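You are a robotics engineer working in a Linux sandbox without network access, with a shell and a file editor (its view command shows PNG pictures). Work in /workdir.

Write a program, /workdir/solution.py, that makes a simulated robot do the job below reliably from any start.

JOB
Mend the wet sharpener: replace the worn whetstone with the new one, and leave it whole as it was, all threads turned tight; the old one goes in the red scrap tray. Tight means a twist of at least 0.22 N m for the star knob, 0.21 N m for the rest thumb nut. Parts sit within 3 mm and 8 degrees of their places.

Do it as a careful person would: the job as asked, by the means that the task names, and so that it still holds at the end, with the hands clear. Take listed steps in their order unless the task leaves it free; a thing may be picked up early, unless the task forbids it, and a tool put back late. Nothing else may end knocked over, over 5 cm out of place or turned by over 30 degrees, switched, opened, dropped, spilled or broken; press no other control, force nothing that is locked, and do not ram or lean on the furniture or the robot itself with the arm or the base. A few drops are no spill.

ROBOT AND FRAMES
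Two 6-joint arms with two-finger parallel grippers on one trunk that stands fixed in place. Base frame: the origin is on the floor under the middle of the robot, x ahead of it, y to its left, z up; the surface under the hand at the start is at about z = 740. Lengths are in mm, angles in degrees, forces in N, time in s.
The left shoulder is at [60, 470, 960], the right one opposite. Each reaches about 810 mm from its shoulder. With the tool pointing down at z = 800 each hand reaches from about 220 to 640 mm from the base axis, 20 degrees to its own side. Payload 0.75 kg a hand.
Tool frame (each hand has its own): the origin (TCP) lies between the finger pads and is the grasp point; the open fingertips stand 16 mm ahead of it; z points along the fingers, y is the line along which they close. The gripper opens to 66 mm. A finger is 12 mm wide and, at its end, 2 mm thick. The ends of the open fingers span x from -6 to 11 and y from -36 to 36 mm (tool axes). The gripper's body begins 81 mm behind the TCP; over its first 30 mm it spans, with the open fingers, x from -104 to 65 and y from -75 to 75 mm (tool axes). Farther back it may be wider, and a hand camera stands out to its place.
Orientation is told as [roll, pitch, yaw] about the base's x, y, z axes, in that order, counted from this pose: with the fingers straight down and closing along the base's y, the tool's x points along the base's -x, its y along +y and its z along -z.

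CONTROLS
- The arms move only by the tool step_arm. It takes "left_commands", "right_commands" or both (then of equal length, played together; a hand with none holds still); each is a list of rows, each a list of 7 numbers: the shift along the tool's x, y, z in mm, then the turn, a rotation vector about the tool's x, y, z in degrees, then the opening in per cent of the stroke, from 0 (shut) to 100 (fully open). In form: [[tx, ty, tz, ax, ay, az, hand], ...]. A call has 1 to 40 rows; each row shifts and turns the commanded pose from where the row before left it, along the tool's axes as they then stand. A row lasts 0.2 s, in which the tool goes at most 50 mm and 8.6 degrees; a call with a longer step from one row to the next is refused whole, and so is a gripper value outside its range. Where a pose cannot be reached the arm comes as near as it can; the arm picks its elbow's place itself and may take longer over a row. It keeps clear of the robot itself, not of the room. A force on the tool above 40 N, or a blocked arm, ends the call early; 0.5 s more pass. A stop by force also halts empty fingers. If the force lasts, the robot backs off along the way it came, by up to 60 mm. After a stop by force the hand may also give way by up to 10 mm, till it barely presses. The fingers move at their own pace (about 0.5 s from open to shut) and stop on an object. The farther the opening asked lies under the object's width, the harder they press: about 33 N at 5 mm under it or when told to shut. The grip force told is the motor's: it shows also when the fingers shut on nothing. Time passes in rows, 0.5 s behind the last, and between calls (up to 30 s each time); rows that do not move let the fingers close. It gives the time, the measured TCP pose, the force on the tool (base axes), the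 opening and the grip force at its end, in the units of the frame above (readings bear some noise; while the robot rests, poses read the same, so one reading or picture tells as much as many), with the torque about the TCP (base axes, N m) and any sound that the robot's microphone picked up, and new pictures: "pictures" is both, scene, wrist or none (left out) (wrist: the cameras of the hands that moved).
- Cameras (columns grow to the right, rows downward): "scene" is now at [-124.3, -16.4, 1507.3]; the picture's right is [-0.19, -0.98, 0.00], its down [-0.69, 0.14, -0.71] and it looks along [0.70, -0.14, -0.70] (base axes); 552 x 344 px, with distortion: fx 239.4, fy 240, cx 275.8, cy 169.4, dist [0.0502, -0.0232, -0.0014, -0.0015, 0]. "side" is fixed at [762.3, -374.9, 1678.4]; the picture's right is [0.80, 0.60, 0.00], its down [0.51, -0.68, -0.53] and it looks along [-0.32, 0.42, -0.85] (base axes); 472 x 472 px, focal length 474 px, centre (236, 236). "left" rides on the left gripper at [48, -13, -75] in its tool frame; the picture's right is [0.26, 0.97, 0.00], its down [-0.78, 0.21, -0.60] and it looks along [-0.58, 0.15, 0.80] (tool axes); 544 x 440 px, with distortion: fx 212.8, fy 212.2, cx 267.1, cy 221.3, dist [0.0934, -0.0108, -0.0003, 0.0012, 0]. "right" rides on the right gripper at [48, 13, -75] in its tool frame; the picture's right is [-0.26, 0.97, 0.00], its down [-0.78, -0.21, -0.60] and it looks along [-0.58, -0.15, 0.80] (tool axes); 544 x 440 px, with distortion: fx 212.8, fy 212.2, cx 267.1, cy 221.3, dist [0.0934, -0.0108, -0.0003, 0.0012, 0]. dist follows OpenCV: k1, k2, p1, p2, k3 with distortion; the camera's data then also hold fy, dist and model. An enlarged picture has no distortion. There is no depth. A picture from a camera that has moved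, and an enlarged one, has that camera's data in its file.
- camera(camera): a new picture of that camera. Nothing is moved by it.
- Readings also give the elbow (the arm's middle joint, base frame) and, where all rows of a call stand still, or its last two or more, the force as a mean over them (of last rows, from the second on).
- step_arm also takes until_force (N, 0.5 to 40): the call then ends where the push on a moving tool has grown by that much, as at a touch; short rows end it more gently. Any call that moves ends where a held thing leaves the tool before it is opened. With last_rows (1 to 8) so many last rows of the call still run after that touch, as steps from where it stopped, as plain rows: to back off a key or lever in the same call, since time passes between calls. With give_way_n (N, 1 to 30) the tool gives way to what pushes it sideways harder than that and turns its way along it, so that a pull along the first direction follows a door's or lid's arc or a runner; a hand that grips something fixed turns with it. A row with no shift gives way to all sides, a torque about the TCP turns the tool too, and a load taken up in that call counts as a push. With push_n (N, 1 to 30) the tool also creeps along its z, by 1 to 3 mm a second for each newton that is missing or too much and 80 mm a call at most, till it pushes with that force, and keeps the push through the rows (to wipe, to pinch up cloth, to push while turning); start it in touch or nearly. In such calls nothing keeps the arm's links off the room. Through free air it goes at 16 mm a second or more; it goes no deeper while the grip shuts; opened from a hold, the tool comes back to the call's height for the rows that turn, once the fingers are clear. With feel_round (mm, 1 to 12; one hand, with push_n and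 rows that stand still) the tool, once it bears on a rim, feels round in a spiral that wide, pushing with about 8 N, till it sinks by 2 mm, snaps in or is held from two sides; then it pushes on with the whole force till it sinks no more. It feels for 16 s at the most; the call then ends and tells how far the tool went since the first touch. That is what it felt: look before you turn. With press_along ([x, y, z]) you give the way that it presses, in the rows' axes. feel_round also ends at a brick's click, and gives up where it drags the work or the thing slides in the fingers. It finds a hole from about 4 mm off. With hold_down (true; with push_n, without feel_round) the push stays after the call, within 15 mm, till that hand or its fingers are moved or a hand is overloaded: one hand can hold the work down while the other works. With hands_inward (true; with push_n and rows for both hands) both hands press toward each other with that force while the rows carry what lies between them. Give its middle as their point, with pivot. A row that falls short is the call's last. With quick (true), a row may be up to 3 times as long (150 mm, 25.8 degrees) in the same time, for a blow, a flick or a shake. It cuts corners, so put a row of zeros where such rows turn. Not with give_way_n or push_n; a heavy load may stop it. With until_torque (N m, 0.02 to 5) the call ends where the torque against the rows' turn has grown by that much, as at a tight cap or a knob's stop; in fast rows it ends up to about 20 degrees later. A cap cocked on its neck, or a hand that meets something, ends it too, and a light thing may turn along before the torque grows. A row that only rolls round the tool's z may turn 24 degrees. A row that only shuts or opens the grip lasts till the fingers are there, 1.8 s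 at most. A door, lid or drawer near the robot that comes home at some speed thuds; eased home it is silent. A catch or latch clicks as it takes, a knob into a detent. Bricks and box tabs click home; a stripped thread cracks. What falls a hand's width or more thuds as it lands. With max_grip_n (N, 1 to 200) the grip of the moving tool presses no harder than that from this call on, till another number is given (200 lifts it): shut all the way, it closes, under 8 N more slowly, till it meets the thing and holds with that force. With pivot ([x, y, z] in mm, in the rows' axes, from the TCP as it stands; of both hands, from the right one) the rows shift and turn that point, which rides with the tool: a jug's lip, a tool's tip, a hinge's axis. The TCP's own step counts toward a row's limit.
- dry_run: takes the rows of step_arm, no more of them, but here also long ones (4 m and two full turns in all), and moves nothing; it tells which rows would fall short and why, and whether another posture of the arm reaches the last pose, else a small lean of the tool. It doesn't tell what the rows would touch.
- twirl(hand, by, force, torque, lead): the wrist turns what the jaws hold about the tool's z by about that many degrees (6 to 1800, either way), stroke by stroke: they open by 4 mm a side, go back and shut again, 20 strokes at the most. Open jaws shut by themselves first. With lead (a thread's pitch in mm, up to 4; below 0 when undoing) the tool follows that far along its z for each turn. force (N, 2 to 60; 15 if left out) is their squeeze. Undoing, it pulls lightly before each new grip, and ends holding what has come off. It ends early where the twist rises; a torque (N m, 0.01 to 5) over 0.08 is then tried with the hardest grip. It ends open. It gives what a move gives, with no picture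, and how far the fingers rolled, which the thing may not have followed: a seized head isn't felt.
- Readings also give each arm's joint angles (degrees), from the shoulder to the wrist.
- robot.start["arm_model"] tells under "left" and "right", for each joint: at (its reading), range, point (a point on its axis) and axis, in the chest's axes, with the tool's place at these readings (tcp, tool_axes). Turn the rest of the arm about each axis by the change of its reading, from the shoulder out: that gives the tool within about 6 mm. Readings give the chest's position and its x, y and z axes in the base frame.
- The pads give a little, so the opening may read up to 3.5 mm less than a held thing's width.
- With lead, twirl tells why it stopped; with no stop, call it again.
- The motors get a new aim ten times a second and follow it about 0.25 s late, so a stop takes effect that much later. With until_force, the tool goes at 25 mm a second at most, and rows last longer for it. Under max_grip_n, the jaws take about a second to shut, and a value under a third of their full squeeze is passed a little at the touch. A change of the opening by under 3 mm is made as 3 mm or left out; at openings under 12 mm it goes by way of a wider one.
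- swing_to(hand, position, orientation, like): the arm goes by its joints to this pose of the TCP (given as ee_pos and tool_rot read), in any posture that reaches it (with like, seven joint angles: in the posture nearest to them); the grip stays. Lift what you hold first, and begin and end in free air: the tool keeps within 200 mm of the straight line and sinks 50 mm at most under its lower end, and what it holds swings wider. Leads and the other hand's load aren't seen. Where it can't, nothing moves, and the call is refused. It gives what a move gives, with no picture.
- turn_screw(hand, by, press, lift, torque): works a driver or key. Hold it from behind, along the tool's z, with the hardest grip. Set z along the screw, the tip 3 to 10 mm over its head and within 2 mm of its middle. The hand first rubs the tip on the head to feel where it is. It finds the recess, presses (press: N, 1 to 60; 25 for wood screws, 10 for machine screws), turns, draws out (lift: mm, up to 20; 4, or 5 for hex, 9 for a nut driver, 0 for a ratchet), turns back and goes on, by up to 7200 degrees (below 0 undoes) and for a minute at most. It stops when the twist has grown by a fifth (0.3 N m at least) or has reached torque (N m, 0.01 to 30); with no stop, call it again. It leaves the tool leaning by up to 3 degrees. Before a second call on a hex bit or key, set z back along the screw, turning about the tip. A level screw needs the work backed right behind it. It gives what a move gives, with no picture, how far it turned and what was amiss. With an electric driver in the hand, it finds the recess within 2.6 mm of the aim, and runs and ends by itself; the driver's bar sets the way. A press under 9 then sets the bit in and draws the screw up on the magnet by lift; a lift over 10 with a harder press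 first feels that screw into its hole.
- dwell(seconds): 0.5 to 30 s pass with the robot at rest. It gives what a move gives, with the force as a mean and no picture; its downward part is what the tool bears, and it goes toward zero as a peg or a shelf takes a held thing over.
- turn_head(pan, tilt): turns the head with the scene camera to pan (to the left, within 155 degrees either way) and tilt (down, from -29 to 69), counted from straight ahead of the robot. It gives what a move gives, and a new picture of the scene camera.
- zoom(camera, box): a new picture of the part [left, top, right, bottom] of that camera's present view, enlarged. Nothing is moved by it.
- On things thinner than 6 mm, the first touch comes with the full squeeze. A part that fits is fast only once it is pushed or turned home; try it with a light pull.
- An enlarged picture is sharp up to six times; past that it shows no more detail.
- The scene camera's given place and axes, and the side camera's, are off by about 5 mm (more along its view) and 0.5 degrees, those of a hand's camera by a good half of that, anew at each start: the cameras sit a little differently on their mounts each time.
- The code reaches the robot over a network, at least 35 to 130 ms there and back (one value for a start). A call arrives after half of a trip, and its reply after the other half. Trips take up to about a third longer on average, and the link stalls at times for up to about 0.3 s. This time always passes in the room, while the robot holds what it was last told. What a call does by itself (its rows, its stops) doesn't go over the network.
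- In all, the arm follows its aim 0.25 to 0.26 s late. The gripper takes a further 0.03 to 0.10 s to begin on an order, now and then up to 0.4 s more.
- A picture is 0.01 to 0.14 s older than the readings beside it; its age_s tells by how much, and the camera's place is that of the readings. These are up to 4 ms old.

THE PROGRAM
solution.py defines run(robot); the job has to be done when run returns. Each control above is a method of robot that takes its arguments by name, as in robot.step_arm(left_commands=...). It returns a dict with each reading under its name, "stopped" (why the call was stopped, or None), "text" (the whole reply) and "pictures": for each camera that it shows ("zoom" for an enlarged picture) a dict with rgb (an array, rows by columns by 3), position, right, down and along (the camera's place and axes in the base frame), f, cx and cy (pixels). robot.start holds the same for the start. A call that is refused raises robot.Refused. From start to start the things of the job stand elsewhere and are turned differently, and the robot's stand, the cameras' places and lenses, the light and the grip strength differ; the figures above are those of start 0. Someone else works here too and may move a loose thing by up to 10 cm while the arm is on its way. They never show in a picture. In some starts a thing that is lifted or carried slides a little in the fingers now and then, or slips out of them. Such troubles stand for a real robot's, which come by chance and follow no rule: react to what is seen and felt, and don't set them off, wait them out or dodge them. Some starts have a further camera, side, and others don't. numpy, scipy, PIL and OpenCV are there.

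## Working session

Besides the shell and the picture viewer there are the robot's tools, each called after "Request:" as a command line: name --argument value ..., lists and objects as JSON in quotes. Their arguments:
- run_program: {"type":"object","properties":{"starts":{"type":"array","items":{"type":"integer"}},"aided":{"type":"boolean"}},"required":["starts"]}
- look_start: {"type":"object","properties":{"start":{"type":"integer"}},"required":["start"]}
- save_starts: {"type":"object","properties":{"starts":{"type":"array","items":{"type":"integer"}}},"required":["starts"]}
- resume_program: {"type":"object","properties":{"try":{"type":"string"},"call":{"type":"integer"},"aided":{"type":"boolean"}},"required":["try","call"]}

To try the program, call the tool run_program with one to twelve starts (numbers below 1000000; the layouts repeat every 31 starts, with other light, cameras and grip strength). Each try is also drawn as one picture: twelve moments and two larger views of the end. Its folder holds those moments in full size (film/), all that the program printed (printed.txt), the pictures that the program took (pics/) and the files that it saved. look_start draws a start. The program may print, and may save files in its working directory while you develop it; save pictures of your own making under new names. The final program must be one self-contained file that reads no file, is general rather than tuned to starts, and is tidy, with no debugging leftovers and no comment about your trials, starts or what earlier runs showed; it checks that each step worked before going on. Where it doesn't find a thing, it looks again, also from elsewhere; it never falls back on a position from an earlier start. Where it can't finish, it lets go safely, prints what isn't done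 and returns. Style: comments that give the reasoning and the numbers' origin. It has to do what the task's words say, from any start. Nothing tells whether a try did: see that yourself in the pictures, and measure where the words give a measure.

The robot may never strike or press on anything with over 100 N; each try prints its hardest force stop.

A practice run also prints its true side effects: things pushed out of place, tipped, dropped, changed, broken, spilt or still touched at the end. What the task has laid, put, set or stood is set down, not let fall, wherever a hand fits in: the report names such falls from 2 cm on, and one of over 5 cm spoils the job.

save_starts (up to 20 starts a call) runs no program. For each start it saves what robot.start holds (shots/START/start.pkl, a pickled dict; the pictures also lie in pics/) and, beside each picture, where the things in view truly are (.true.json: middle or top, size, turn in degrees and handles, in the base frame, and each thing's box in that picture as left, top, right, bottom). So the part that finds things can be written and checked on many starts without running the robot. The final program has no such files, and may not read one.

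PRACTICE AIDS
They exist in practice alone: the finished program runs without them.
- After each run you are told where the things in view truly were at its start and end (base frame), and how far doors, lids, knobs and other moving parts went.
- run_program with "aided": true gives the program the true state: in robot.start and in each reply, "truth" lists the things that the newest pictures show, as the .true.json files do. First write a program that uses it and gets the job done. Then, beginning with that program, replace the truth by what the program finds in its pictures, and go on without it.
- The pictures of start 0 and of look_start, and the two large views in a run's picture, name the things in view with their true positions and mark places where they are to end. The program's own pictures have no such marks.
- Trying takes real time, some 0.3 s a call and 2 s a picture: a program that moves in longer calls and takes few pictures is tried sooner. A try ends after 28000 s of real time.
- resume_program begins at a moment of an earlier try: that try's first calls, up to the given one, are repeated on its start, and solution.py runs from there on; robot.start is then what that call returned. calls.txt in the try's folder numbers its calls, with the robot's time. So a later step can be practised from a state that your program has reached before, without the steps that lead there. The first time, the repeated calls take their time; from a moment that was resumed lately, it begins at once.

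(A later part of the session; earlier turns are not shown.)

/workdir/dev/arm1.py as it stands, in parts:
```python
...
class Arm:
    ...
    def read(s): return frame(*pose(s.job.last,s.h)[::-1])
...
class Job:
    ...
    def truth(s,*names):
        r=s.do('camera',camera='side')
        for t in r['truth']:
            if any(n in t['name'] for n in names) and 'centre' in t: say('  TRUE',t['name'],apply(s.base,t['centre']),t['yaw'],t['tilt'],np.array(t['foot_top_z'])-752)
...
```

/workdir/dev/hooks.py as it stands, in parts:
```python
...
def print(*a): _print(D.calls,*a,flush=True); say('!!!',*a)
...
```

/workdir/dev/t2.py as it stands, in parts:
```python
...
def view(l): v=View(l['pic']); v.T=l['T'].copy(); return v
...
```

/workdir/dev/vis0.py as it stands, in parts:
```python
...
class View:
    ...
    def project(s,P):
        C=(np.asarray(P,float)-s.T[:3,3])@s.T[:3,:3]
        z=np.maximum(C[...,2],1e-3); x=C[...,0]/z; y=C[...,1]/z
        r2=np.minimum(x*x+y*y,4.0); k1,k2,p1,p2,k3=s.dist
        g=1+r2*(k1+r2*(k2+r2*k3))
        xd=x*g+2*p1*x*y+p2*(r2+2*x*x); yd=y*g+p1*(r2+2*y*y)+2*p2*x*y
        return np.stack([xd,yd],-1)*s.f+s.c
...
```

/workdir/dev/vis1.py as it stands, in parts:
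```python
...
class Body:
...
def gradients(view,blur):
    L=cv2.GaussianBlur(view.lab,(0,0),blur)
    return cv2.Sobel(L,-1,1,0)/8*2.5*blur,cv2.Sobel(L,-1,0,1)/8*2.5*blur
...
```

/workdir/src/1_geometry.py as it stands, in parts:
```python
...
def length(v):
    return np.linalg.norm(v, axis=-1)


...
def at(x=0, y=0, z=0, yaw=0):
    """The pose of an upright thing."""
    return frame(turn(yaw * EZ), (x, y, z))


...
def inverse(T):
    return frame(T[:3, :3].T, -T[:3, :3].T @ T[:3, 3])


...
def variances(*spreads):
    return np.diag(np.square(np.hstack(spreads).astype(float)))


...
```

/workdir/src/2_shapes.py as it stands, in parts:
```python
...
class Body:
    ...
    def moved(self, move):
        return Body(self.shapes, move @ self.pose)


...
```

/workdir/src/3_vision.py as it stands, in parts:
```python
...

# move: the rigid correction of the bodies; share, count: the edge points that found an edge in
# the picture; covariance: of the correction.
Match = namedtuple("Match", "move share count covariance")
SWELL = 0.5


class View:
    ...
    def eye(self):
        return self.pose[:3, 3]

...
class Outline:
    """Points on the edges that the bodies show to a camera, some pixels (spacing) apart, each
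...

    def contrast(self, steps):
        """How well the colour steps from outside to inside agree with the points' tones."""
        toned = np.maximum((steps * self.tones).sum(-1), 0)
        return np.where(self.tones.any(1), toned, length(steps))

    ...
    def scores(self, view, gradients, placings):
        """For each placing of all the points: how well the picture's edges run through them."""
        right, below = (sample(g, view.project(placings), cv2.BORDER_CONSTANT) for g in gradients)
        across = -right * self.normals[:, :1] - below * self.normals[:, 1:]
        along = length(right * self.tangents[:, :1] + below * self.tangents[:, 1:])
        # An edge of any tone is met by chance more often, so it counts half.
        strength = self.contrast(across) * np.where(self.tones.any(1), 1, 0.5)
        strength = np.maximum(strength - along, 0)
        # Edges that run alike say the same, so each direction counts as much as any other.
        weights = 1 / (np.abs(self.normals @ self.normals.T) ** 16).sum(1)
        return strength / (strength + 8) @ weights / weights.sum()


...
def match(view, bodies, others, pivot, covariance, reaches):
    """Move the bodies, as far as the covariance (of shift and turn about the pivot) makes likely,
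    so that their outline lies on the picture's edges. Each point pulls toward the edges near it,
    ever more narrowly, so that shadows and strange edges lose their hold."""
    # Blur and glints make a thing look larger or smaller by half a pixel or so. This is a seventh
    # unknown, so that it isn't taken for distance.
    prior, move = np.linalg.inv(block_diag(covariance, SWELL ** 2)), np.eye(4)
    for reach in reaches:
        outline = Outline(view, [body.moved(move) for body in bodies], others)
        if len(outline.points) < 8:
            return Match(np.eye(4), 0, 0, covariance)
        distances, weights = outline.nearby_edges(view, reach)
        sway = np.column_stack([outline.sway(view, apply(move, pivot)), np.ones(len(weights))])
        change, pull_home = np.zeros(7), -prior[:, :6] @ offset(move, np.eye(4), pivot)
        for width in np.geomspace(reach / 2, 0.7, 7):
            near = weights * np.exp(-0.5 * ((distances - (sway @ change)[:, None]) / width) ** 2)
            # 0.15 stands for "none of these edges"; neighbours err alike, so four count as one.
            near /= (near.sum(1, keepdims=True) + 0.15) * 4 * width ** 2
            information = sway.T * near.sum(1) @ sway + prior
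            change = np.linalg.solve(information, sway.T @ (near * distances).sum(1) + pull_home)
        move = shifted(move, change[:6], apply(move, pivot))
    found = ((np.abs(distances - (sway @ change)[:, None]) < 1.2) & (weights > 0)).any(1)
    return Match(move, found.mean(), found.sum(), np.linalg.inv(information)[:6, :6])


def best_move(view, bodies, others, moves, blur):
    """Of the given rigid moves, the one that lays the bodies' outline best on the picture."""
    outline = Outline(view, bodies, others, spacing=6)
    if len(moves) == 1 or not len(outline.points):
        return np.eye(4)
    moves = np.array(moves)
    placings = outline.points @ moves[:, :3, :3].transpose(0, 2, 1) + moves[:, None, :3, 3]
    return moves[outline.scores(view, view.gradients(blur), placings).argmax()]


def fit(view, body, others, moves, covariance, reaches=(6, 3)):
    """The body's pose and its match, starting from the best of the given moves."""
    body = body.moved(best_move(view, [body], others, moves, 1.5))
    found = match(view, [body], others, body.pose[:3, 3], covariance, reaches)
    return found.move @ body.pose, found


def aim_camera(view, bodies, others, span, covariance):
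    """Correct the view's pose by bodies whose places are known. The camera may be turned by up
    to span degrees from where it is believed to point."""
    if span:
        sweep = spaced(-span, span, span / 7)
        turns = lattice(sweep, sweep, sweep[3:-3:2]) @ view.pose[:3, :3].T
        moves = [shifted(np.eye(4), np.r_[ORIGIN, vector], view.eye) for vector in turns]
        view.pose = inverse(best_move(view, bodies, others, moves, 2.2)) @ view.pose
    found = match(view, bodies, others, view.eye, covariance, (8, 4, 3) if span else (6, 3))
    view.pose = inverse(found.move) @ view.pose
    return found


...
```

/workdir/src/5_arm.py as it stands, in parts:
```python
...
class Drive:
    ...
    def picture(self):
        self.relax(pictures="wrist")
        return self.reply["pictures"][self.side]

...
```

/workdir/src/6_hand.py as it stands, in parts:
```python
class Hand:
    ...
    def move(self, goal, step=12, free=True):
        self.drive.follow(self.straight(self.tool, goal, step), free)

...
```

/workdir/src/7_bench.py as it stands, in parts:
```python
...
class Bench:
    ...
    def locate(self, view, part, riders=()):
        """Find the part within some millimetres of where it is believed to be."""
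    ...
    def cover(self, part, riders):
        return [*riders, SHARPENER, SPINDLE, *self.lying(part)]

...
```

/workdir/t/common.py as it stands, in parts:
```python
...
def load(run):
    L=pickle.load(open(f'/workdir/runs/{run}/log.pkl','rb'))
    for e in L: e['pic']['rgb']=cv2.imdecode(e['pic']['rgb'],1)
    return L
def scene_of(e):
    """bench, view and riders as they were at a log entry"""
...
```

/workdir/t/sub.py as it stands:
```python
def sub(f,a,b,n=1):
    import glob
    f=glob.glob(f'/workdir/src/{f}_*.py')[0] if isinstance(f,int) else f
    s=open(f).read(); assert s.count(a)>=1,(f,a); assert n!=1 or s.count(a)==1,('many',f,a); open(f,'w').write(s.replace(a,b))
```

View /workdir/v/a.png

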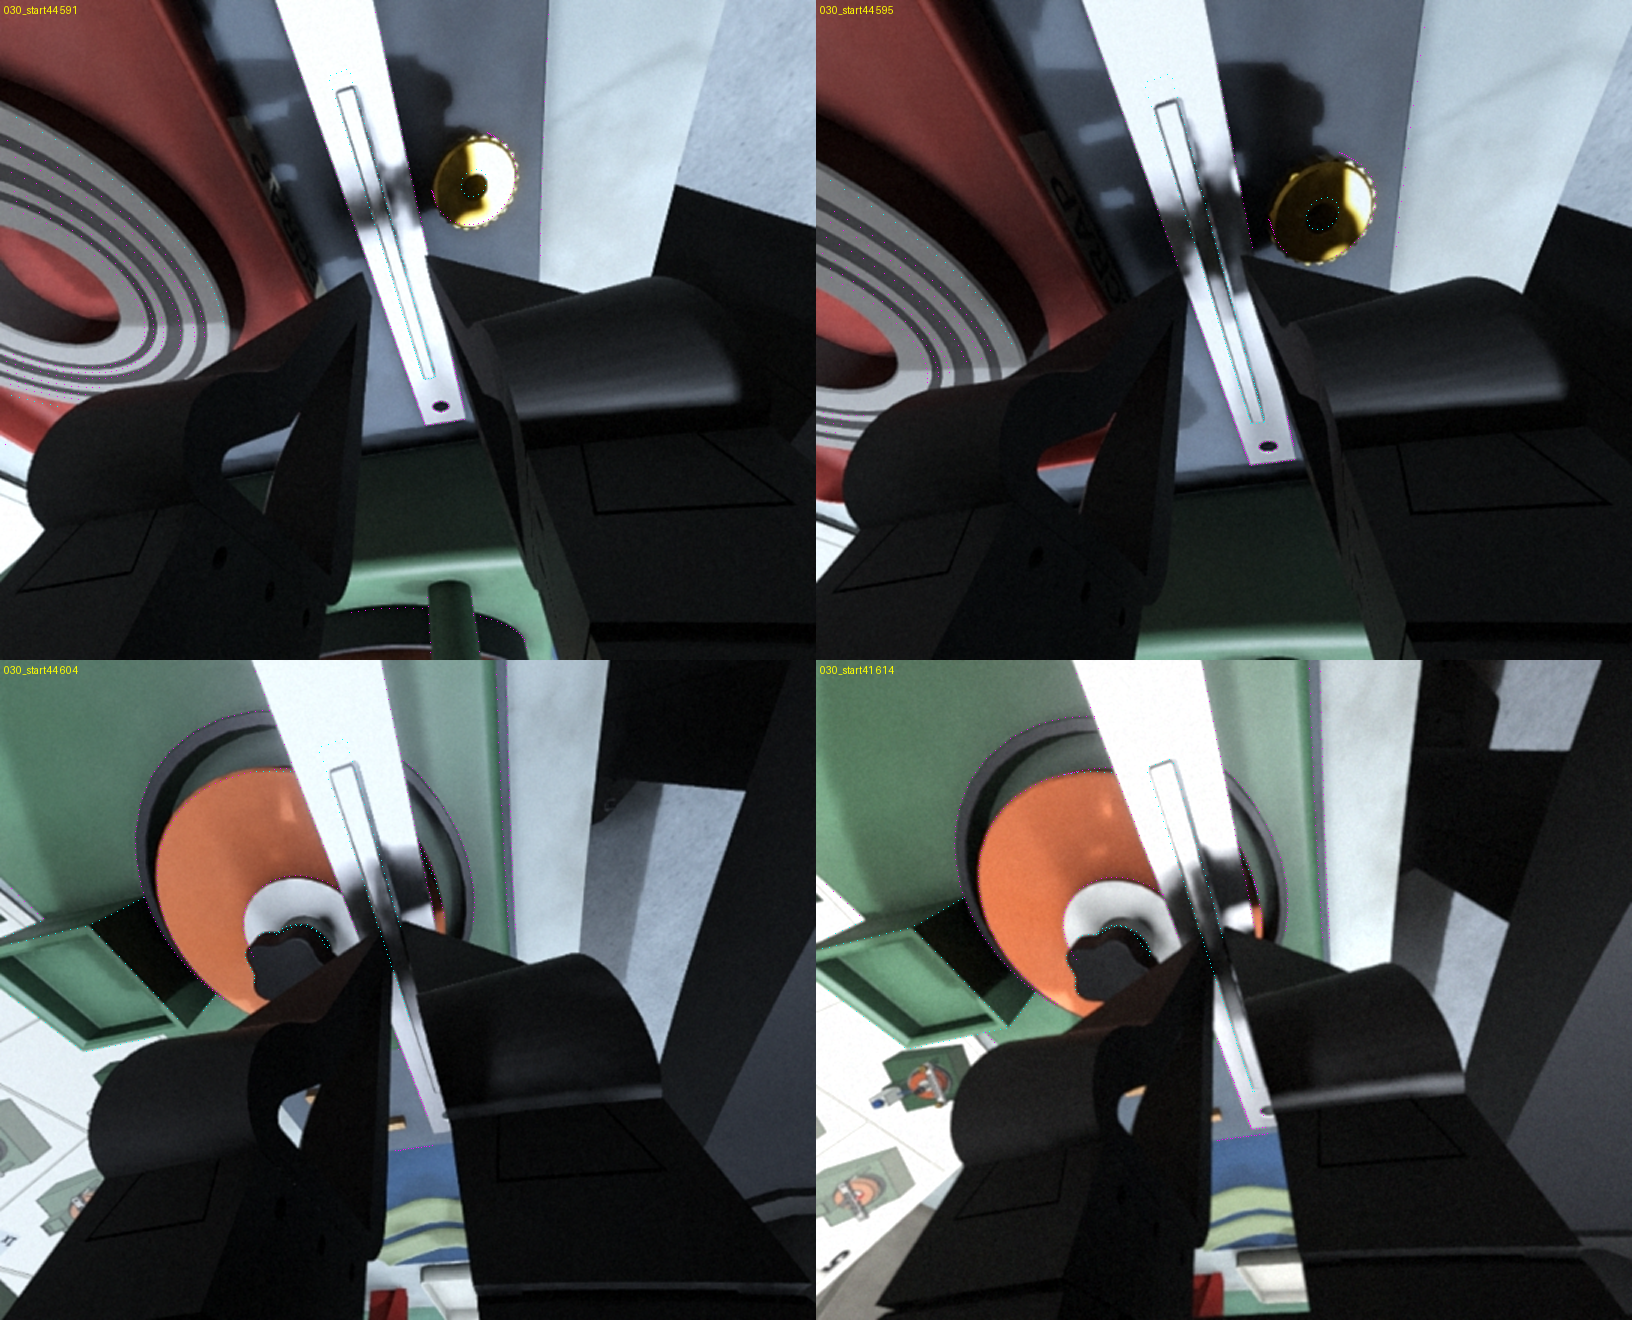

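```bash
cd /workdir && export OMP_NUM_THREADS=1; cat t/held.py; cat t/inhand.py | head -30; (time python t/loc.py "" > /tmp/loc0.txt 2>&1 &); time python t/held.py "" > /tmp/held0.txt; sleep 20; cat /tmp/loc0.txt /tmp/held0.txt
```

```text
# offline see_held against truth
exec(open('/workdir/t/loc.py').read().split("\nif __name__")[0])
def held_cases(runs,cache={}):
    if tuple(runs) not in cache:
        out=[]
        for run in runs:
            first=None
            for e in load(run):
                if not e.get('held'): first=None; continue
                if first is None: first=e['inhand']
                if e['truth']: out.append((run,e,first))
        cache[tuple(runs)]=out
    return cache[tuple(runs)]
class FakeHand(Hand):
    def __init__(s,e,p,grip):
        s.e=e; s.held=p; s.gripped=s.inhand=grip; s.drive=type('D',(),dict(gap=e['gap']))
    tool=property(lambda s:s.e['tool'])
def held_eval(runs,filt='',verbose=True,slide=0):
    R=defaultdict(list); Q={p.name:p for p in Bench(None).parts}; last=None
    for run,e,first in held_cases(runs):
        p=Q[e['held']]
        if filt not in p.name: continue
        c,t=truth(e,p,e['tool']@first)
        if c is None or t['tilt']>4: continue
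        g=first.copy(); g[1,3]=np.sign(g[1,3])*44.3 if 'n stone' in p.name or 'w stone' in p.name else 0
        g=inverse(e['tool'])@up(e['tool']@g,slide)
        h=FakeHand(e,p,g); v=View(e['pic']); v.pose=e['pose']
        got=[]; global fit; old=fit
        def fit(*a,**k): r=old(*a,**k); got.append(round(float(r[1].share),2)); return r
        try: Hand.see_held(h,v)
        except Trouble: continue
        finally: fit=old
        err=(e['tool']@h.inhand)[:3,:3]@centre(p)+(e['tool']@h.inhand)[:3,3]-c
        R[p.name.replace('left ','').replace('right ','')].append((*(err@e['tool'][:3,:3]),tilt(e['tool']@h.inhand)-t['tilt'],max(got),h.gripped is not g))
        if verbose and (length(err[:2])>1.3 or abs(err[2])>2 or (h.gripped is not g)!=bool(slide) or max(got)<0.55): print('   ',run,e['call'],p.name,got,(err@e['tool'][:3,:3]).round(1),'SLID' if h.gripped is not g else '')
    for k,r in R.items():
        r=np.array(r,float); print(f'{k:14s} n {len(r)} mean {r[:,:4].mean(0)} sd {r[:,:4].std(0)} max {np.abs(r[:,:4]).max(0).round(1)} share min {r[:,4].min()} med {np.median(r[:,4]):.2f} slid {r[:,5].sum()}')
if __name__=='__main__':
    held_eval(RUNS,sys.argv[1]); print('slide 5'); held_eval(RUNS,sys.argv[1],False,5)
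# true place of held parts in the (believed) tool frame against the pose believed at the grip
exec(open('/workdir/t/common.py').read())
NAMES={'drip feeder':'drip feeder','left thumb nut':'rest thumb nut','right thumb nut':'rest thumb nut','tool rest':'tool rest','star knob':'star knob','stone flange':'stone flange','worn stone':'worn whetstone','new stone':'new whetstone','scrap tray':'red scrap tray'}
P={p.name:p for p in Bench(None).parts}
def centre(part): return np.array([-22 if 'feeder' in part.name else 0,0,part.height/2])
def truth(e,part,pose):
    T=[t for t in e['truth'] if t['name']==NAMES[part.name] and 'centre' in t]
    if not T: return None,None
    c=apply(pose,centre(part)); t=min(T,key=lambda t:length(t['centre']-e['origin']-c)); return t['centre']-e['origin'],t
if __name__=='__main__':
  for run in sys.argv[1:]:
    first=None; out=[]
    for e in load(run):
        if not e.get('held'): first=None; continue
        p=P[e['held']]
        new=first is None
        if new: first=e['inhand']
        c,t=truth(e,p,e['tool']@e['inhand'])
        if c is None: continue
        true=apply(inverse(e['tool']),c); d=true-apply(first,centre(p)); f=apply(e.get('inhand2',e['inhand']),centre(p))-true
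        if new: out.append(f"{e['call']} {p.name[:12]:12s} true-grip {d.round(1)} tilt {t['tilt']} fit-true {f.round(1)}")
    print(run); print('  '+'\n  '.join(out))
    027_start0 200 right thumb nut [0.82, 0.8] [ 0.5 -1.3  0.6] 
    027_start0 344 stone flange [0.81] [-0.4 -0.6  0.3] SLID
    027_start2 137 left thumb nut [0.81, 0.81] [0.5 2.1 0.5] 
    027_start2 390 stone flange [0.9, 0.9] [-1.5 -0.1 -0.7] 
    027_start5 222 right thumb nut [0.83, 0.83] [ 1.6 -0.5  0.1] 
    027_start5 357 star knob [0.91, 0.93] [-0.7  1.1  1.2] 
    029_start1 142 left thumb nut [0.84, 0.84] [-1.3 -0.2  1.4] 
    029_start1 390 worn stone [0.87] [-0.2  0.7 -1.2] SLID
    029_start1 415 new stone [0.82, 0.81] [-1.2 -0.   1. ] 
    029_start3 45 drip feeder [0.8, 0.8] [-1.4 -0.5  0.3] 
    029_start3 124 left thumb nut [0.31, 0.55] [-2.5 -0.5  1.1] 
    029_start3 437 new stone [0.84, 0.84] [ 1.3 -0.1 -0.7] 
    029_start4 129 left thumb nut [0.82, 0.82] [1.3 0.6 2.4] 
    029_start4 220 right thumb nut [0.81, 0.8] [-1.6  0.1  2.6] 
    029_start4 248 tool rest [0.88, 0.88] [-1.4  1.2  1.7] 
    029_start4 363 stone flange [0.8, 0.78] [-1.8  0.4  2.1] 
    029_start4 749 left thumb nut [0.78, 0.8] [ 1.  -0.8 -1.2] 
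    029_start7 454 stone flange [0.81] [-0.7 -0.2  0. ] SLID
    029_start7 456 stone flange [0.7] [-0.2  0.4  0. ] SLID
    029_start8 46 drip feeder [0.98, 0.98] [ 0.9 -0.9  1.7] 
    029_start8 439 stone flange [0.78, 0.72] [-1.7 -0.1 -0.8] 
    029_start8 441 stone flange [0.9, 0.9] [-1.6  0.2 -1.4] 
    029_start9 125 left thumb nut [0.81, 0.74] [ 1.6 -0.2  1.2] 
    030_start33 265 tool rest [0.77, 0.8] [-1.3  0.9  0.5] 
    030_start36 486 stone flange [0.81, 0.81] [-1.1 -0.7  0.9] 
    030_start36 644 right thumb nut [0.62, 0.62] [ 1.3 -0.7  0.2] 
    030_start36 646 right thumb nut [0.79, 0.8] [ 1.5 -0.1  0.4] 
    030_start36 741 left thumb nut [0.79] [-0.2 -0.6  0.4] SLID
    030_start36 745 left thumb nut [0.81] [-0.3 -0.2 -0.4] SLID
    030_start37 489 stone flange [0.68, 0.68] [-1.4 -0.2  1.1] 
    030_start37 645 right thumb nut [0.59, 0.59] [ 0.9 -0.9  0.7] 
    030_start37 788 left thumb nut [0.61, 0.62] [ 0.3  0.6 -2.7] 
    030_start37 800 left thumb nut [0.53, 0.66, 0.51] [ 0.2  0.2 -4. ] 
    030_start37 813 left thumb nut [0.54, 0.66, 0.54] [ 1.2  0.7 -5.1] 
    030_start37 825 left thumb nut [0.48, 0.57, 0.56] [ 0.9  1.3 -5. ] 
    030_start37 837 left thumb nut [0.57, 0.5] [-0.3  0.7 -5.5] 
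    030_start37 849 left thumb nut [0.55, 0.6] [-0.4  1.6 -5.2] 
    030_start37 863 left thumb nut [0.54, 0.63, 0.5] [-0.   0.9 -3.6] 
    030_start37 871 left thumb nut [0.58, 0.63] [-0.9  0.9 -4.8] 
    030_start37 885 left thumb nut [0.45, 0.57] [-0.1  1.4 -4.8] 
    030_start37 898 left thumb nut [0.61, 0.64] [-0.7  1.5 -5.9] 
    030_start37 915 left thumb nut [0.54, 0.62, 0.61] [-0.6  0.9 -5.7] 
    030_start37 936 left thumb nut [0.64, 0.61] [-0.8  1.4 -5.4] 
    030_start37 946 left thumb nut [0.81, 0.81] [ 0.8 -4.3 -1.4] 
    030_start37 968 left thumb nut [0.67, 0.67] [-2.   0.8 -4.8] 
    030_start37 970 left thumb nut [0.72, 0.7] [-2.1  0.8 -4.3] 
    030_start37 978 left thumb nut [0.72, 0.67] [-1.5  0.7 -4.3] 
    030_start37 991 left thumb nut [0.55, 0.53] [-2.4  1.2 -4.9] 
    030_start37 999 left thumb nut [0.64, 0.64] [-2.4  1.  -4.9] 
    030_start37 1012 left thumb nut [0.59, 0.52] [-1.7  0.4 -5.8] 
    030_start37 1034 left thumb nut [0.53, 0.61, 0.52] [-2.2  1.3 -5.8] 
    030_start37 1051 left thumb nut [0.56, 0.53] [-1.8  0.5 -5.1] 
    030_start37 1057 left thumb nut [0.64, 0.62] [-2.5  0.3 -5.6] 
    030_start37 1073 left thumb nut [0.72, 0.62] [-2.5  0.9 -5.1] 
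    030_start37 1086 left thumb nut [0.63, 0.66] [-1.9  1.2 -5.3] 
    030_start37 1103 left thumb nut [0.54, 0.65, 0.55] [-2.7  1.2 -4.7] 
    030_start37 1120 left thumb nut [0.62, 0.62] [-2.2  0.7 -5.1] 
    030_start37 1130 left thumb nut [0.78, 0.78] [ 0.6 -3.8 -1. ] 
    030_start37 1153 left thumb nut [0.56, 0.58] [-3.1  0.6 -5.5] 
    030_start37 1156 left thumb nut [0.67, 0.67] [-2.8  0.7 -4.6] 
    030_start37 1165 left thumb nut [0.74, 0.72] [-2.5  0.9 -4.8] 
    030_start37 1172 left thumb nut [0.6, 0.61] [-2.4  0.3 -4.7] 
    030_start37 1185 left thumb nut [0.6, 0.58] [-2.6  0.4 -4.9] 
    030_start37 1200 left thumb nut [0.54, 0.63, 0.57] [-3.1  1.  -4.6] 
    030_start37 1208 left thumb nut [0.57, 0.59] [-2.4  0.4 -4.7] 
    030_start37 1217 left thumb nut [0.52, 0.56, 0.54] [-3.   0.2 -4.3] 
    030_start37 1228 left thumb nut [0.61, 0.55] [-2.7  1.  -4.3] 
    030_start37 1245 left thumb nut [0.6, 0.6] [-2.7  0.3 -5.5] 
    030_start37 1263 left thumb nut [0.51, 0.58, 0.46] [-2.8  0.4 -4.8] 
    030_start37 1285 left thumb nut [0.53, 0.56, 0.54] [-2.5  0.8 -4.9] 
    030_start37 1307 left thumb nut [0.59, 0.61] [-3.2  0.7 -4.7] 
    030_start37 1357 left thumb nut [0.55, 0.55] [-1.   0.6 -3.5] 
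    030_start37 1361 left thumb nut [0.61, 0.62] [ 0.   1.5 -3.4] 
    030_start37 1369 left thumb nut [0.62, 0.61] [ 0.1  1.  -3.2] 
    030_start37 1375 left thumb nut [0.55, 0.57] [ 0.3  1.  -3.7] 
    030_start37 1387 left thumb nut [0.61, 0.63] [ 0.1  1.3 -4.2] 
    030_start37 1395 left thumb nut [0.54, 0.57, 0.54] [-0.7  1.7 -4. ] 
    030_start37 1406 left thumb nut [0.62, 0.58] [ 0.   1.3 -3.8] 
    030_start37 1415 left thumb nut [0.6, 0.57] [ 0.8  1.1 -4.1] 
    030_start37 1432 left thumb nut [0.59, 0.62] [ 0.6  1.8 -3.3] 
    030_start37 1440 left thumb nut [0.6, 0.61] [ 0.3  1.4 -4. ] 
    030_start37 1454 left thumb nut [0.6, 0.63] [ 0.4  1.5 -3.6] 
    030_start37 1463 left thumb nut [0.61, 0.6] [ 0.5  1.4 -3.5] 
    030_start37 1475 left thumb nut [0.6, 0.58] [ 0.8  1.4 -3.5] 
    030_start37 1491 left thumb nut [0.82, 0.82] [-2.5 -3.6 -0.1] 
    030_start37 1513 left thumb nut [0.65, 0.61] [ 0.7  1.1 -3. ] 
    030_start37 1516 left thumb nut [0.65, 0.65] [ 0.2  1.6 -3.1] 
    030_start37 1527 left thumb nut [0.61, 0.64] [ 0.8  1.6 -3.4] 
    030_start37 1541 left thumb nut [0.58, 0.61] [ 0.   1.5 -3.6] 
    030_start37 1551 left thumb nut [0.6, 0.58] [ 1.3  1.8 -3.6] 
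    030_start37 1559 left thumb nut [0.7, 0.66] [ 0.4  1.3 -3.3] 
    030_start37 1565 left thumb nut [0.67, 0.64] [ 0.1  1.4 -3.2] 
    030_start37 1573 left thumb nut [0.6, 0.6] [ 0.5  2.2 -3.5] 
    030_start37 1584 left thumb nut [0.61, 0.6] [ 0.3  1.6 -3.5] 
    030_start37 1598 left thumb nut [0.7, 0.68] [ 0.5  1.3 -3.3] 
    030_start37 1606 left thumb nut [0.58, 0.61] [ 1.1  1.8 -3.5] 
    030_start37 1613 left thumb nut [0.58, 0.56] [ 1.   2.  -3.2] 
    030_start37 1623 left thumb nut [0.65, 0.65] [ 0.7  1.  -3.4] 
    030_start37 1636 left thumb nut [0.84, 0.84] [-2.4 -2.9 -0.6] 
    030_start37 1658 left thumb nut [0.55, 0.57] [ 0.2  1.4 -3.8] 
    030_start37 1661 left thumb nut [0.7, 0.69] [ 0.8  1.8 -3.7] 
    030_start37 1669 left thumb nut [0.74, 0.75] [ 0.3  1.6 -3.2] 
    030_start37 1675 left thumb nut [0.68, 0.68] [ 0.6  1.  -3.5] 
    030_start37 1685 left thumb nut [0.7, 0.72] [ 0.5  1.3 -3.1] 
    030_start37 1694 left thumb nut [0.7, 0.7] [ 1.2  1.4 -3.6] 
    030_start37 1701 left thumb nut [0.72, 0.74] [ 0.9  1.1 -3.8] 
    030_start37 1709 left thumb nut [0.72, 0.72] [ 0.7  1.8 -3.3] 
    030_start37 1718 left thumb nut [0.74, 0.74] [ 0.6  1.3 -3.8] 
    030_start37 1730 left thumb nut [0.74, 0.71] [ 0.4  1.1 -3.1] 
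    030_start37 1738 left thumb nut [0.67, 0.71] [ 0.5  1.4 -3.6] 
    030_start37 1745 left thumb nut [0.72, 0.72] [ 1.1  1.3 -3.4] 
    030_start37 1758 left thumb nut [0.77, 0.77] [ 0.2  1.5 -3.7] 
    030_start37 1777 left thumb nut [0.74, 0.78] [-1.1 -3.1 -0.3] 
    030_start41 466 new stone [0.71] [0.6 0.  0.8] SLID
    030_start41 468 new stone [0.65] [0.8 0.3 0.5] SLID
    030_start41 496 stone flange [0.71, 0.7] [-1.  -0.9  0.8] 
    030_start43 397 worn stone [0.9, 0.9] [ 0.6  1.3 -0.7] 
    030_start43 611 right thumb nut [0.72, 0.69] [ 1.4  0.1 -0.4] 
    030_start43 613 right thumb nut [0.74, 0.74] [ 1.5 -0.4 -0.3] 
    030_start44 135 left thumb nut [0.76, 0.76] [-0.3 -1.3  0.3] 
    030_start44 427 new stone [0.52, 0.82] [ 0.9 -0.2 -1.2] SLID
    030_start44 602 tool rest [0.81, 0.77] [ 4.6  0.9 -1.3] 
    030_start44 604 tool rest [0.82, 0.79] [ 4.3  0.  -1.7] 
    030_start44 617 tool rest [0.84, 0.78] [ 3.9  0.7 -2. ] 
    030_start44 627 tool rest [0.85, 0.78] [ 4.   0.1 -1.7] 
    030_start44 639 tool rest [0.83, 0.78] [ 4.3  0.5 -1.4] 
    030_start44 654 tool rest [0.84, 0.8] [ 3.8  0.2 -1.1] 
    030_start44 661 tool rest [0.83, 0.77] [ 4.1  0.1 -1.6] 
    030_start44 673 tool rest [0.84, 0.82] [ 3.9  0.6 -1. ] 
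    030_start44 703 right thumb nut [0.76, 0.7] [ 1.9 -0.2 -1. ] 
    030_start44 705 right thumb nut [0.71, 0.66] [ 1.7 -0.4 -0.7] 
    030_start44 712 right thumb nut [0.65, 0.67] [ 2.  -0.6 -0.8] 
    030_start44 721 right thumb nut [0.8, 0.77] [ 2.9 -0.2 -0.9] 
    030_start45 136 left thumb nut [0.77, 0.77] [ 2.2 -0.3 -1. ] 
    030_start45 226 right thumb nut [0.81, 0.81] [1.  0.8 0.6] 
    030_start45 258 tool rest [0.86, 0.84] [-0.1  2.2  0.5] 
    030_start47 437 new stone [0.83] [-0.2  0.3  0.6] SLID
    030_start47 586 tool rest [0.79, 0.79] [-1.5 -0.1  1. ] 
    030_start47 589 tool rest [0.8, 0.8] [-1.3 -0.7  0.7] 
    030_start47 819 drip feeder [0.94, 0.94] [-1.3  1.4 -0.1] 
    030_start47 821 drip feeder [0.93, 0.94] [-0.9  1.5 -0.2] 
    030_start49 221 right thumb nut [0.8, 0.8] [ 2.2 -0.6 -1.8] 
    030_start49 836 drip feeder [0.93, 0.93] [-0.3  1.1  2.5] 
    030_start51 45 drip feeder [0.89, 0.9] [ 0.6 -1.3 -0.6] 
    030_start51 126 left thumb nut [0.79, 0.84] [ 1.4 -0.1 -1.1] 
    030_start51 209 right thumb nut [0.93, 0.93] [ 2.  -0.6 -1.6] 
    030_start51 236 tool rest [0.8, 0.8] [-1.2 -0.4 -2.1] 
    030_start51 375 worn stone [0.93, 0.93] [ 0.5  1.  -1.3] 
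    030_start51 782 drip feeder [0.85, 0.85] [-0.5  1.4  0.9] 
    030_start51 785 drip feeder [0.9, 0.9] [0.7 1.5 1. ] 
    030_start52 44 drip feeder [0.84, 0.84] [ 0.6  2.  -1.8] 
    030_start52 130 left thumb nut [0.73, 0.7] [-0.  -0.9 -2.4] 
    030_start52 463 stone flange [0.9, 0.92] [-1.3 -0.5  0.9] 
drip feeder    n 47 mean [-0.09  0.32  0.25  0.05] sd [0.57 0.69 0.87 0.51] max [1.4 2.  2.5 1.4] share min 0.8 med 0.92 slid 0.0
thumb nut      n 179 mean [-0.07  0.29 -1.75 -0.61] sd [1.26 1.03 2.28 1.26] max [3.2 4.3 5.9 3.8] share min 0.55 med 0.72 slid 2.0
tool rest      n 54 mean [ 0.34  0.16 -0.53  0.25] sd [1.64 0.57 0.81 0.4 ] max [4.6 2.2 2.1 1. ] share min 0.72 med 0.84 slid 0.0
star knob      n 60 mean [ 0.18  0.09  0.64 -0.09] sd [0.37 0.36 0.45 0.53] max [1.  1.1 1.7 1.7] share min 0.81 med 0.92 slid 0.0
stone flange   n 55 mean [-0.53 -0.05  0.32  0.14] sd [0.56 0.42 0.62 0.65] max [1.8 0.9 2.1 1.6] share min 0.58 med 0.80 slid 3.0
worn stone     n 20 mean [ 0.08  0.55 -0.58  0.11] sd [0.31 0.45 0.51 0.27] max [0.6 1.3 1.4 0.6] share min 0.87 med 0.90 slid 1.0
new stone      n 55 mean [ 0.18  0.23  0.11 -0.02] sd [0.54 0.35 0.55 0.75] max [1.3 1.  1.3 1.8] share min 0.55 med 0.82 slid 4.0
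slide 5
drip feeder    n 47 mean [-0.07  0.32  0.22  0.04] sd [0.56 0.68 0.81 0.51] max [1.3 1.9 2.5 1.4] share min 0.8 med 0.92 slid 47.0
thumb nut      n 179 mean [-0.12  0.28 -1.75 -0.61] sd [1.34 1.05 2.57 1.26] max [3.6 4.3 9.2 3.8] share min 0.5 med 0.72 slid 173.0
tool rest      n 54 mean [ 0.3   0.14 -0.25  0.23] sd [1.62 0.58 0.89 0.37] max [4.5 2.3 2.6 0.9] share min 0.72 med 0.84 slid 54.0
star knob      n 60 mean [ 0.17  0.1   0.67 -0.08] sd [0.39 0.37 0.52 0.52] max [0.9 1.1 2.4 1.6] share min 0.81 med 0.91 slid 60.0
stone flange   n 55 mean [-0.54 -0.05  0.32  0.13] sd [0.62 0.43 0.79 0.67] max [2.  0.9 2.5 1.6] share min 0.57 med 0.79 slid 54.0
worn stone     n 20 mean [ 0.07  0.55 -0.57  0.11] sd [0.31 0.45 0.51 0.27] max [0.6 1.3 1.4 0.6] share min 0.87 med 0.90 slid 20.0
new stone      n 55 mean [ 0.3   0.22  0.   -0.04] sd [0.47 0.35 0.78 0.75] max [1.2 1.  2.9 1.8] share min 0.63 med 0.81 slid 52.0
real	0m30.076s
user	0m26.875s
sys	0m2.781s
```

```bash
cd /workdir && export OMP_NUM_THREADS=1; cat /tmp/loc0.txt | grep -v start37 | tail -40; python - <<'EOF'
exec(open('t/sub.py').read())
sub('t/common.py',"    L=pickle.load(open(f'/workdir/runs/{run}/log.pkl','rb'))\n","    L=pickle.load(open(f'/workdir/runs/{run}/log.pkl','rb'))\n    if run=='030_start37': L=[e for e in L if e['call']<787]\n")
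sub(3,'''# move: the rigid correction of the bodies; share, count: the edge points that found an edge in
# the picture; covariance: of the correction.
Match = namedtuple("Match", "move share count covariance")
''','''# move: the rigid correction of the bodies; share, count: the edge points that found an edge in
# the picture; merit: that share with all directions counting alike; covariance: of the move.
Match = namedtuple("Match", "move share count merit covariance")
''')
sub(3,'''    def contrast(self, steps):''','''    def balanced(self, values):
        """The mean over the points. Edges that run alike say the same, so each direction counts
        as much as any other."""
        weights = 1 / (np.abs(self.normals @ self.normals.T) ** 16).sum(1)
        return values @ weights / weights.sum()

    def contrast(self, steps):''')
sub(3,'''        # Edges that run alike say the same, so each direction counts as much as any other.
        weights = 1 / (np.abs(self.normals @ self.normals.T) ** 16).sum(1)
        return strength / (strength + 8) @ weights / weights.sum()
''','''        return self.balanced(strength / (strength + 8))
''')
sub(3,"return Match(np.eye(4), 0, 0, covariance)","return Match(np.eye(4), 0, 0, 0, covariance)")
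sub(3,"    return Match(move, found.mean(), found.sum(), np.linalg.inv(information)[:6, :6])","    return Match(move, found.mean(), found.sum(), outline.balanced(found),\n                 np.linalg.inv(information)[:6, :6])")
sub(3,'''def best_move(view, bodies, others, moves, blur):
    """Of the given rigid moves, the one that lays the bodies' outline best on the picture."""
    outline = Outline(view, bodies, others, spacing=6)
    if len(moves) == 1 or not len(outline.points):
        return np.eye(4)
    moves = np.array(moves)
    placings = outline.points @ moves[:, :3, :3].transpose(0, 2, 1) + moves[:, None, :3, 3]
    return moves[outline.scores(view, view.gradients(blur), placings).argmax()]


def fit(view, body, others, moves, covariance, reaches=(6, 3)):
    """The body's pose and its match, starting from the best of the given moves."""
    body = body.moved(best_move(view, [body], others, moves, 1.5))
    found = match(view, [body], others, body.pose[:3, 3], covariance, reaches)
    return found.move @ body.pose, found
''','''def best_moves(view, bodies, others, moves, blur):
    """Of the given rigid moves, the four that lay the bodies' outline best on the picture, best
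    first. Moves that lay it within 7 pixels of a better one lead to the same match."""
    outline = Outline(view, bodies, others, spacing=6)
    if len(moves) == 1 or not len(outline.points):
        return [np.eye(4)]
    moves, best = np.array(moves), []
    placings = outline.points @ moves[:, :3, :3].transpose(0, 2, 1) + moves[:, None, :3, 3]
    scores, pixels = outline.scores(view, view.gradients(blur), placings), view.project(placings)
    while len(best) < 4 and scores.max() >= 0:
        best.append(moves[scores.argmax()])
        scores[length(pixels - pixels[scores.argmax()]).max(1) < 7] = -1
    return best


def fit(view, body, others, moves, covariance, reaches=(6, 3)):
    """The body's pose and its match, starting from the best of the given moves. A later start
    has to end clearly better than an earlier one."""
    pose, found = None, None
    for start in map(body.moved, best_moves(view, [body], others, moves, 1.5)):
        trial = match(view, [start], others, start.pose[:3, 3], covariance, reaches)
        if found is None or trial.merit > found.merit + MARGIN:
            pose, found = trial.move @ start.pose, trial
    return pose, found
''')
sub(3,"SWELL = 0.5\n","SWELL = 0.5\nMARGIN = 0.04\n")
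sub(3,"inverse(best_move(view, bodies, others, moves, 2.2))","inverse(best_moves(view, bodies, others, moves, 2.2)[0])")
EOF
(time python t/loc.py "" > /tmp/loc1.txt 2>&1 &); time python t/held.py "" > /tmp/held1.txt; tail -15 /tmp/held1.txt; sleep 240; cat /tmp/loc1.txt
```

```text
drip feeder    n 47 mean [-0.09  0.32  0.25  0.05] sd [0.57 0.69 0.87 0.51] max [1.4 2.  2.5 1.4] share min 0.8 med 0.92 slid 0.0
thumb nut      n 97 mean [ 0.41 -0.17  0.13  0.08] sd [0.85 0.51 0.86 0.7 ] max [2.9 2.1 2.6 3.8] share min 0.55 med 0.80 slid 2.0
tool rest      n 54 mean [ 0.34  0.16 -0.53  0.25] sd [1.64 0.57 0.81 0.4 ] max [4.6 2.2 2.1 1. ] share min 0.72 med 0.84 slid 0.0
star knob      n 60 mean [ 0.18  0.09  0.64 -0.09] sd [0.37 0.36 0.45 0.53] max [1.  1.1 1.7 1.7] share min 0.81 med 0.92 slid 0.0
stone flange   n 55 mean [-0.53 -0.05  0.32  0.14] sd [0.56 0.42 0.62 0.65] max [1.8 0.9 2.1 1.6] share min 0.58 med 0.80 slid 3.0
worn stone     n 20 mean [ 0.08  0.55 -0.58  0.11] sd [0.31 0.45 0.51 0.27] max [0.6 1.3 1.4 0.6] share min 0.87 med 0.90 slid 1.0
new stone      n 55 mean [0.14 0.23 0.13 0.02] sd [0.56 0.35 0.52 0.74] max [1.3 1.  1.3 1.8] share min 0.69 med 0.82 slid 3.0
slide 5
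drip feeder    n 47 mean [-0.07  0.32  0.22  0.04] sd [0.56 0.68 0.81 0.51] max [1.3 1.9 2.5 1.4] share min 0.8 med 0.92 slid 47.0
thumb nut      n 97 mean [ 0.33 -0.2   0.19  0.07] sd [0.85 0.51 1.07 0.71] max [2.6 2.1 3.9 3.8] share min 0.57 med 0.79 slid 96.0
tool rest      n 54 mean [ 0.3   0.14 -0.25  0.23] sd [1.62 0.58 0.89 0.37] max [4.5 2.3 2.6 0.9] share min 0.72 med 0.84 slid 54.0
star knob      n 60 mean [ 0.17  0.1   0.66 -0.08] sd [0.4  0.37 0.52 0.52] max [0.9 1.1 2.4 1.6] share min 0.81 med 0.91 slid 60.0
stone flange   n 55 mean [-0.53 -0.05  0.32  0.13] sd [0.62 0.43 0.79 0.67] max [2.  0.9 2.5 1.6] share min 0.57 med 0.79 slid 54.0
worn stone     n 20 mean [ 0.07  0.55 -0.57  0.11] sd [0.31 0.45 0.51 0.27] max [0.6 1.3 1.4 0.6] share min 0.87 med 0.90 slid 20.0
new stone      n 55 mean [0.3  0.22 0.11 0.02] sd [0.46 0.36 0.64 0.77] max [1.3 1.  2.1 1.8] share min 0.66 med 0.82 slid 53.0
    029_start4 137 left thumb nut True [(np.float64(0.9), 45)] [-3.8  4.1 -0.5]
    029_start4 372 stone flange True [(np.float64(0.85), 103)] [-0.6  2.2 -1.1]
    029_start9 55 drip feeder True [(np.float64(1.0), 107)] [-2.5 -0.6 -0.3]
    029_start9 767 right thumb nut True [(np.float64(1.0), 43)] [-2.   0.1  1.8]
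    030_start32 390 new stone True [(np.float64(0.86), 196)] [-1.8  2.  -0.2]
    030_start33 958 drip feeder True [(np.float64(1.0), 87)] [-0.1  0.8 -2.9]
    030_start36 430 new stone True [(np.float64(0.81), 188)] [ 2.   1.2 -0.3]
    030_start37 138 left thumb nut True [(np.float64(0.62), 34)] [ 0.1 -0.6 -2.4]
    030_start44 595 tool rest True [(np.float64(0.89), 234)] [-0.1 -2.8  0.4]
    030_start45 881 drip feeder True [(np.float64(0.99), 86)] [-2.2  1.4  0. ]
    030_start47 574 tool rest True [(np.float64(0.98), 242)] [-2.  -2.   1.1]
    030_start47 579 tool rest True [(np.float64(0.94), 265)] [-1.8 -2.2  1.1]
    030_start49 627 right thumb nut True [(np.float64(0.94), 45)] [0.1 2.8 0.1]
    030_start49 632 right thumb nut True [(np.float64(0.89), 49)] [ 0.5  2.6 -0.3]
    030_start51 678 left thumb nut True [(np.float64(0.84), 51)] [-1.8 -1.7  0.6]
drip feeder seat     n  59 fail 0 mean [-0.13  0.    0.13] sd [0.47 0.24 0.53] max [2.1 0.9 2.1] share min 0.88 med 0.99 tilt 0.0
drip feeder stand    n  43 fail 0 mean [ 0.03  0.15 -0.11] sd [0.66 0.76 0.45] max [2.4 2.2 1.6] share min 0.81 med 0.97 tilt 0.0
new stone seat       n  17 fail 0 mean [0.63 0.26 0.08] sd [0.34 0.4  0.45] max [1.2 1.  0.9] share min 0.77 med 0.89 tilt 0.0
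new stone stand      n  48 fail 0 mean [ 0.48 -0.22 -0.06] sd [0.81 0.52 0.6 ] max [2.3 1.6 1.4] share min 0.78 med 0.88 tilt 0.0
star knob seat       n 133 fail 0 mean [-0.02 -0.07  0.45] sd [0.21 0.2  0.48] max [0.8 0.8 1.8] share min 0.80 med 0.95 tilt 0.0
star knob stand      n 101 fail 0 mean [ 0.6  -0.23 -0.54] sd [0.32 0.42 0.15] max [1.4 0.9 0.8] share min 0.80 med 0.94 tilt 0.0
stone flange seat    n  59 fail 0 mean [-0.55 -0.06  0.49] sd [0.22 0.24 0.41] max [1.5 0.8 1.6] share min 0.68 med 0.92 tilt 0.0
stone flange stand   n  57 fail 0 mean [-0.23  0.17  0.51] sd [0.62 0.49 0.26] max [2.  1.2 1.1] share min 0.70 med 0.88 tilt 0.0
thumb nut seat       n 260 fail 0 mean [ 0.06 -0.1   0.25] sd [0.16 0.38 0.76] max [0.9 0.8 2.3] share min 0.55 med 0.92 tilt 0.0
thumb nut stand      n  94 fail 0 mean [ 0.43  0.06 -0.29] sd [0.99 0.74 0.29] max [5.3 2.4 1.8] share min 0.76 med 0.93 tilt 0.0
tool rest seat       n  57 fail 0 mean [-0.1  -0.02 -0.49] sd [0.29 0.18 0.64] max [1.2 0.7 2.2] share min 0.72 med 0.91 tilt 0.0
tool rest stand      n  48 fail 0 mean [-0.19  0.07 -0.98] sd [0.88 0.65 0.32] max [2.8 2.  1.9] share min 0.82 med 0.94 tilt 0.0
worn stone seat      n  44 fail 0 mean [ 0.08 -0.09 -0.18] sd [0.12 0.11 0.13] max [0.6 0.6 0.4] share min 0.94 med 0.96 tilt 0.0
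worn stone stand     n  30 fail 0 mean [ 0.23  0.05 -0.18] sd [0.46 0.44 0.49] max [1.  0.9 1.7] share min 0.90 med 0.95 tilt 0.0
real	0m50.963s
user	0m31.679s
sys	0m2.471s

real	2m15.566s
user	1m58.997s
sys	0m1.741s
```

```bash
cd /workdir && export OMP_NUM_THREADS=1; grep -v start37 /tmp/loc0.txt | tail -34; cat > /tmp/a.py <<'EOF'
exec(open('/workdir/t/loc.py').read().split("\nif __name__")[0])
L={e['call']:e for e in load('030_start44')}
_m=match
def match(view,bodies,*a):
    m=_m(view,bodies,*a); print('   start',bodies[0].pose[:3,3],'->',(m.move@bodies[0].pose)[:3,3],round(m.share,2),m.count,round(m.merit,2)); return m
for c in (591,595):
    e=L[c]; b,v,Q,riders=scene_of(e); p=Q['tool rest']; print(c,p.pose[:3,3],truth(e,p,p.pose)[0]); b.locate(v,p,riders)
    for dy in np.arange(-2,6,1.):
        body=Body(p.shapes,at(0,dy,0)@p.pose); match(v,[body],b.cover(p,riders),body.pose[:3,3],variances(3,3,.8,1,1,4),(6,3))
EOF
python /tmp/a.py
```

```text
    029_start4 137 left thumb nut True [(np.float64(0.9), 45)] [-3.8  4.1 -0.5]
    029_start4 372 stone flange True [(np.float64(0.85), 103)] [-0.6  2.2 -1.1]
    029_start9 55 drip feeder True [(np.float64(1.0), 107)] [-2.5 -0.6 -0.3]
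    029_start9 767 right thumb nut False [(np.float64(0.24), 15)] [-0.9 -2.4 -1. ]
    030_start32 390 new stone True [(np.float64(0.86), 196)] [-1.8  2.  -0.2]
    030_start33 958 drip feeder True [(np.float64(1.0), 87)] [-0.1  0.8 -2.9]
    030_start36 430 new stone True [(np.float64(0.81), 188)] [ 2.   1.2 -0.3]
    030_start36 638 right thumb nut True [(np.float64(0.95), 56)] [-1.9 -1.6  2.1]
    030_start44 595 tool rest True [(np.float64(0.9), 237)] [-0.2 -2.6  0.5]
    030_start45 881 drip feeder True [(np.float64(0.99), 86)] [-2.1  1.3 -0. ]
    030_start47 574 tool rest True [(np.float64(0.98), 243)] [-2.  -2.   1.1]
    030_start47 579 tool rest True [(np.float64(0.93), 263)] [-1.8 -2.2  1.1]
    030_start49 627 right thumb nut True [(np.float64(0.96), 46)] [0.1 2.8 0. ]
    030_start49 632 right thumb nut True [(np.float64(0.89), 49)] [ 0.5  2.6 -0.3]
    030_start51 678 left thumb nut True [(np.float64(0.85), 52)] [-1.8 -1.7  0.6]
drip feeder seat     n  59 fail 0 mean [-0.12  0.01  0.12] sd [0.46 0.24 0.55] max [2.1 0.9 2.1] share min 0.88 med 0.99 tilt 0.0
drip feeder stand    n  43 fail 0 mean [ 0.03  0.16 -0.11] sd [0.66 0.74 0.45] max [2.4 2.1 1.6] share min 0.81 med 0.97 tilt 0.0
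new stone seat       n  17 fail 0 mean [0.63 0.26 0.08] sd [0.34 0.4  0.45] max [1.2 1.  1. ] share min 0.77 med 0.89 tilt 0.0
new stone stand      n  48 fail 0 mean [ 0.48 -0.22 -0.05] sd [0.81 0.52 0.61] max [2.3 1.6 1.4] share min 0.72 med 0.88 tilt 0.0
star knob seat       n 133 fail 0 mean [-0.01 -0.07  0.39] sd [0.21 0.2  0.52] max [0.8 0.8 2.3] share min 0.74 med 0.94 tilt 0.0
star knob stand      n 101 fail 0 mean [ 0.6  -0.23 -0.54] sd [0.32 0.42 0.16] max [1.4 0.9 0.8] share min 0.80 med 0.94 tilt 0.0
stone flange seat    n  59 fail 0 mean [-0.55 -0.06  0.49] sd [0.22 0.24 0.41] max [1.5 0.8 1.6] share min 0.66 med 0.92 tilt 0.0
stone flange stand   n  57 fail 0 mean [-0.23  0.17  0.51] sd [0.62 0.49 0.26] max [2.  1.2 1.1] share min 0.70 med 0.88 tilt 0.0
thumb nut seat       n 260 fail 0 mean [ 0.06 -0.09  0.25] sd [0.15 0.4  0.75] max [0.6 1.6 2.1] share min 0.55 med 0.92 tilt 3.2
thumb nut stand      n 110 fail 1 mean [ 0.2  -0.56 -0.35] sd [1.15 1.68 0.32] max [5.3 5.3 2.1] share min 0.24 med 0.92 tilt 3.0
tool rest seat       n  57 fail 0 mean [-0.1  -0.02 -0.58] sd [0.29 0.18 0.63] max [1.2 0.7 2.2] share min 0.73 med 0.90 tilt 0.0
tool rest stand      n  48 fail 0 mean [-0.2   0.07 -0.97] sd [0.87 0.65 0.31] max [2.6 2.  1.9] share min 0.83 med 0.94 tilt 0.0
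worn stone seat      n  44 fail 0 mean [ 0.08 -0.08 -0.18] sd [0.12 0.11 0.13] max [0.6 0.6 0.4] share min 0.94 med 0.96 tilt 0.0
worn stone stand     n  30 fail 0 mean [ 0.23  0.05 -0.18] sd [0.46 0.44 0.49] max [1.  0.9 1.7] share min 0.90 med 0.95 tilt 0.0
591 [ -61.11 -247.83   -0.1 ] [ -60. -249.    9.]
   start [ -59.61 -250.83    0.  ] -> [ -60.41 -251.03    0.06] 0.83 201 0.86
   start [ -61.11 -249.33    0.  ] -> [ -60.35 -248.14   -0.73] 0.92 223 0.93
   start [ -67.11 -250.83    0.  ] -> [ -66.78 -250.49   -0.02] 0.39 89 0.71
   start [ -61.11 -252.33    0.  ] -> [ -60.42 -251.44    0.2 ] 0.83 202 0.87
   start [ -60.35 -250.14   -0.73] -> [ -60.33 -249.99   -0.79] 0.94 226 0.9
   start [ -60.35 -249.14   -0.73] -> [ -60.29 -248.04   -1.33] 0.97 235 0.95
   start [ -60.35 -248.14   -0.73] -> [ -60.29 -248.03   -1.34] 0.97 236 0.95
   start [ -60.35 -247.14   -0.73] -> [ -60.29 -248.02   -1.35] 0.97 235 0.95
   start [ -60.35 -246.14   -0.73] -> [ -60.29 -248.02   -1.36] 0.97 235 0.95
   start [ -60.35 -245.14   -0.73] -> [ -60.27 -247.67   -1.53] 0.97 234 0.92
   start [ -60.35 -244.14   -0.73] -> [ -60.28 -248.01   -1.38] 0.98 237 0.95
   start [ -60.35 -243.14   -0.73] -> [ -60.28 -248.     -1.38] 0.98 236 0.95
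595 [ -60.41 -251.03    0.06] [ -60. -249.    9.]
   start [ -60.41 -251.03    0.  ] -> [ -60.15 -251.74   -0.22] 0.9 240 0.9
   start [ -60.41 -252.53    0.  ] -> [ -60.14 -252.24   -0.14] 0.88 233 0.89
   start [ -66.41 -251.03    0.  ] -> [ -66.07 -251.1     0.11] 0.38 99 0.69
   start [ -60.41 -249.53    0.  ] -> [ -60.05 -248.08   -1.21] 0.94 246 0.93
   start [ -60.15 -253.74   -0.22] -> [ -60.13 -252.24   -0.22] 0.89 235 0.89
   start [ -60.15 -252.74   -0.22] -> [ -60.12 -251.94   -0.35] 0.89 234 0.89
   start [ -60.15 -251.74   -0.22] -> [ -60.11 -251.64   -0.45] 0.9 236 0.9
   start [ -60.15 -250.74   -0.22] -> [ -60.12 -251.5    -0.44] 0.9 236 0.9
   start [ -60.15 -249.74   -0.22] -> [ -60.1  -251.13   -0.56] 0.9 236 0.88
   start [ -60.15 -248.74   -0.22] -> [ -60.06 -248.06   -1.26] 0.94 249 0.93
   start [ -60.15 -247.74   -0.22] -> [ -60.06 -248.06   -1.24] 0.94 248 0.93
   start [ -60.15 -246.74   -0.22] -> [ -60.06 -248.05   -1.28] 0.94 249 0.93
```

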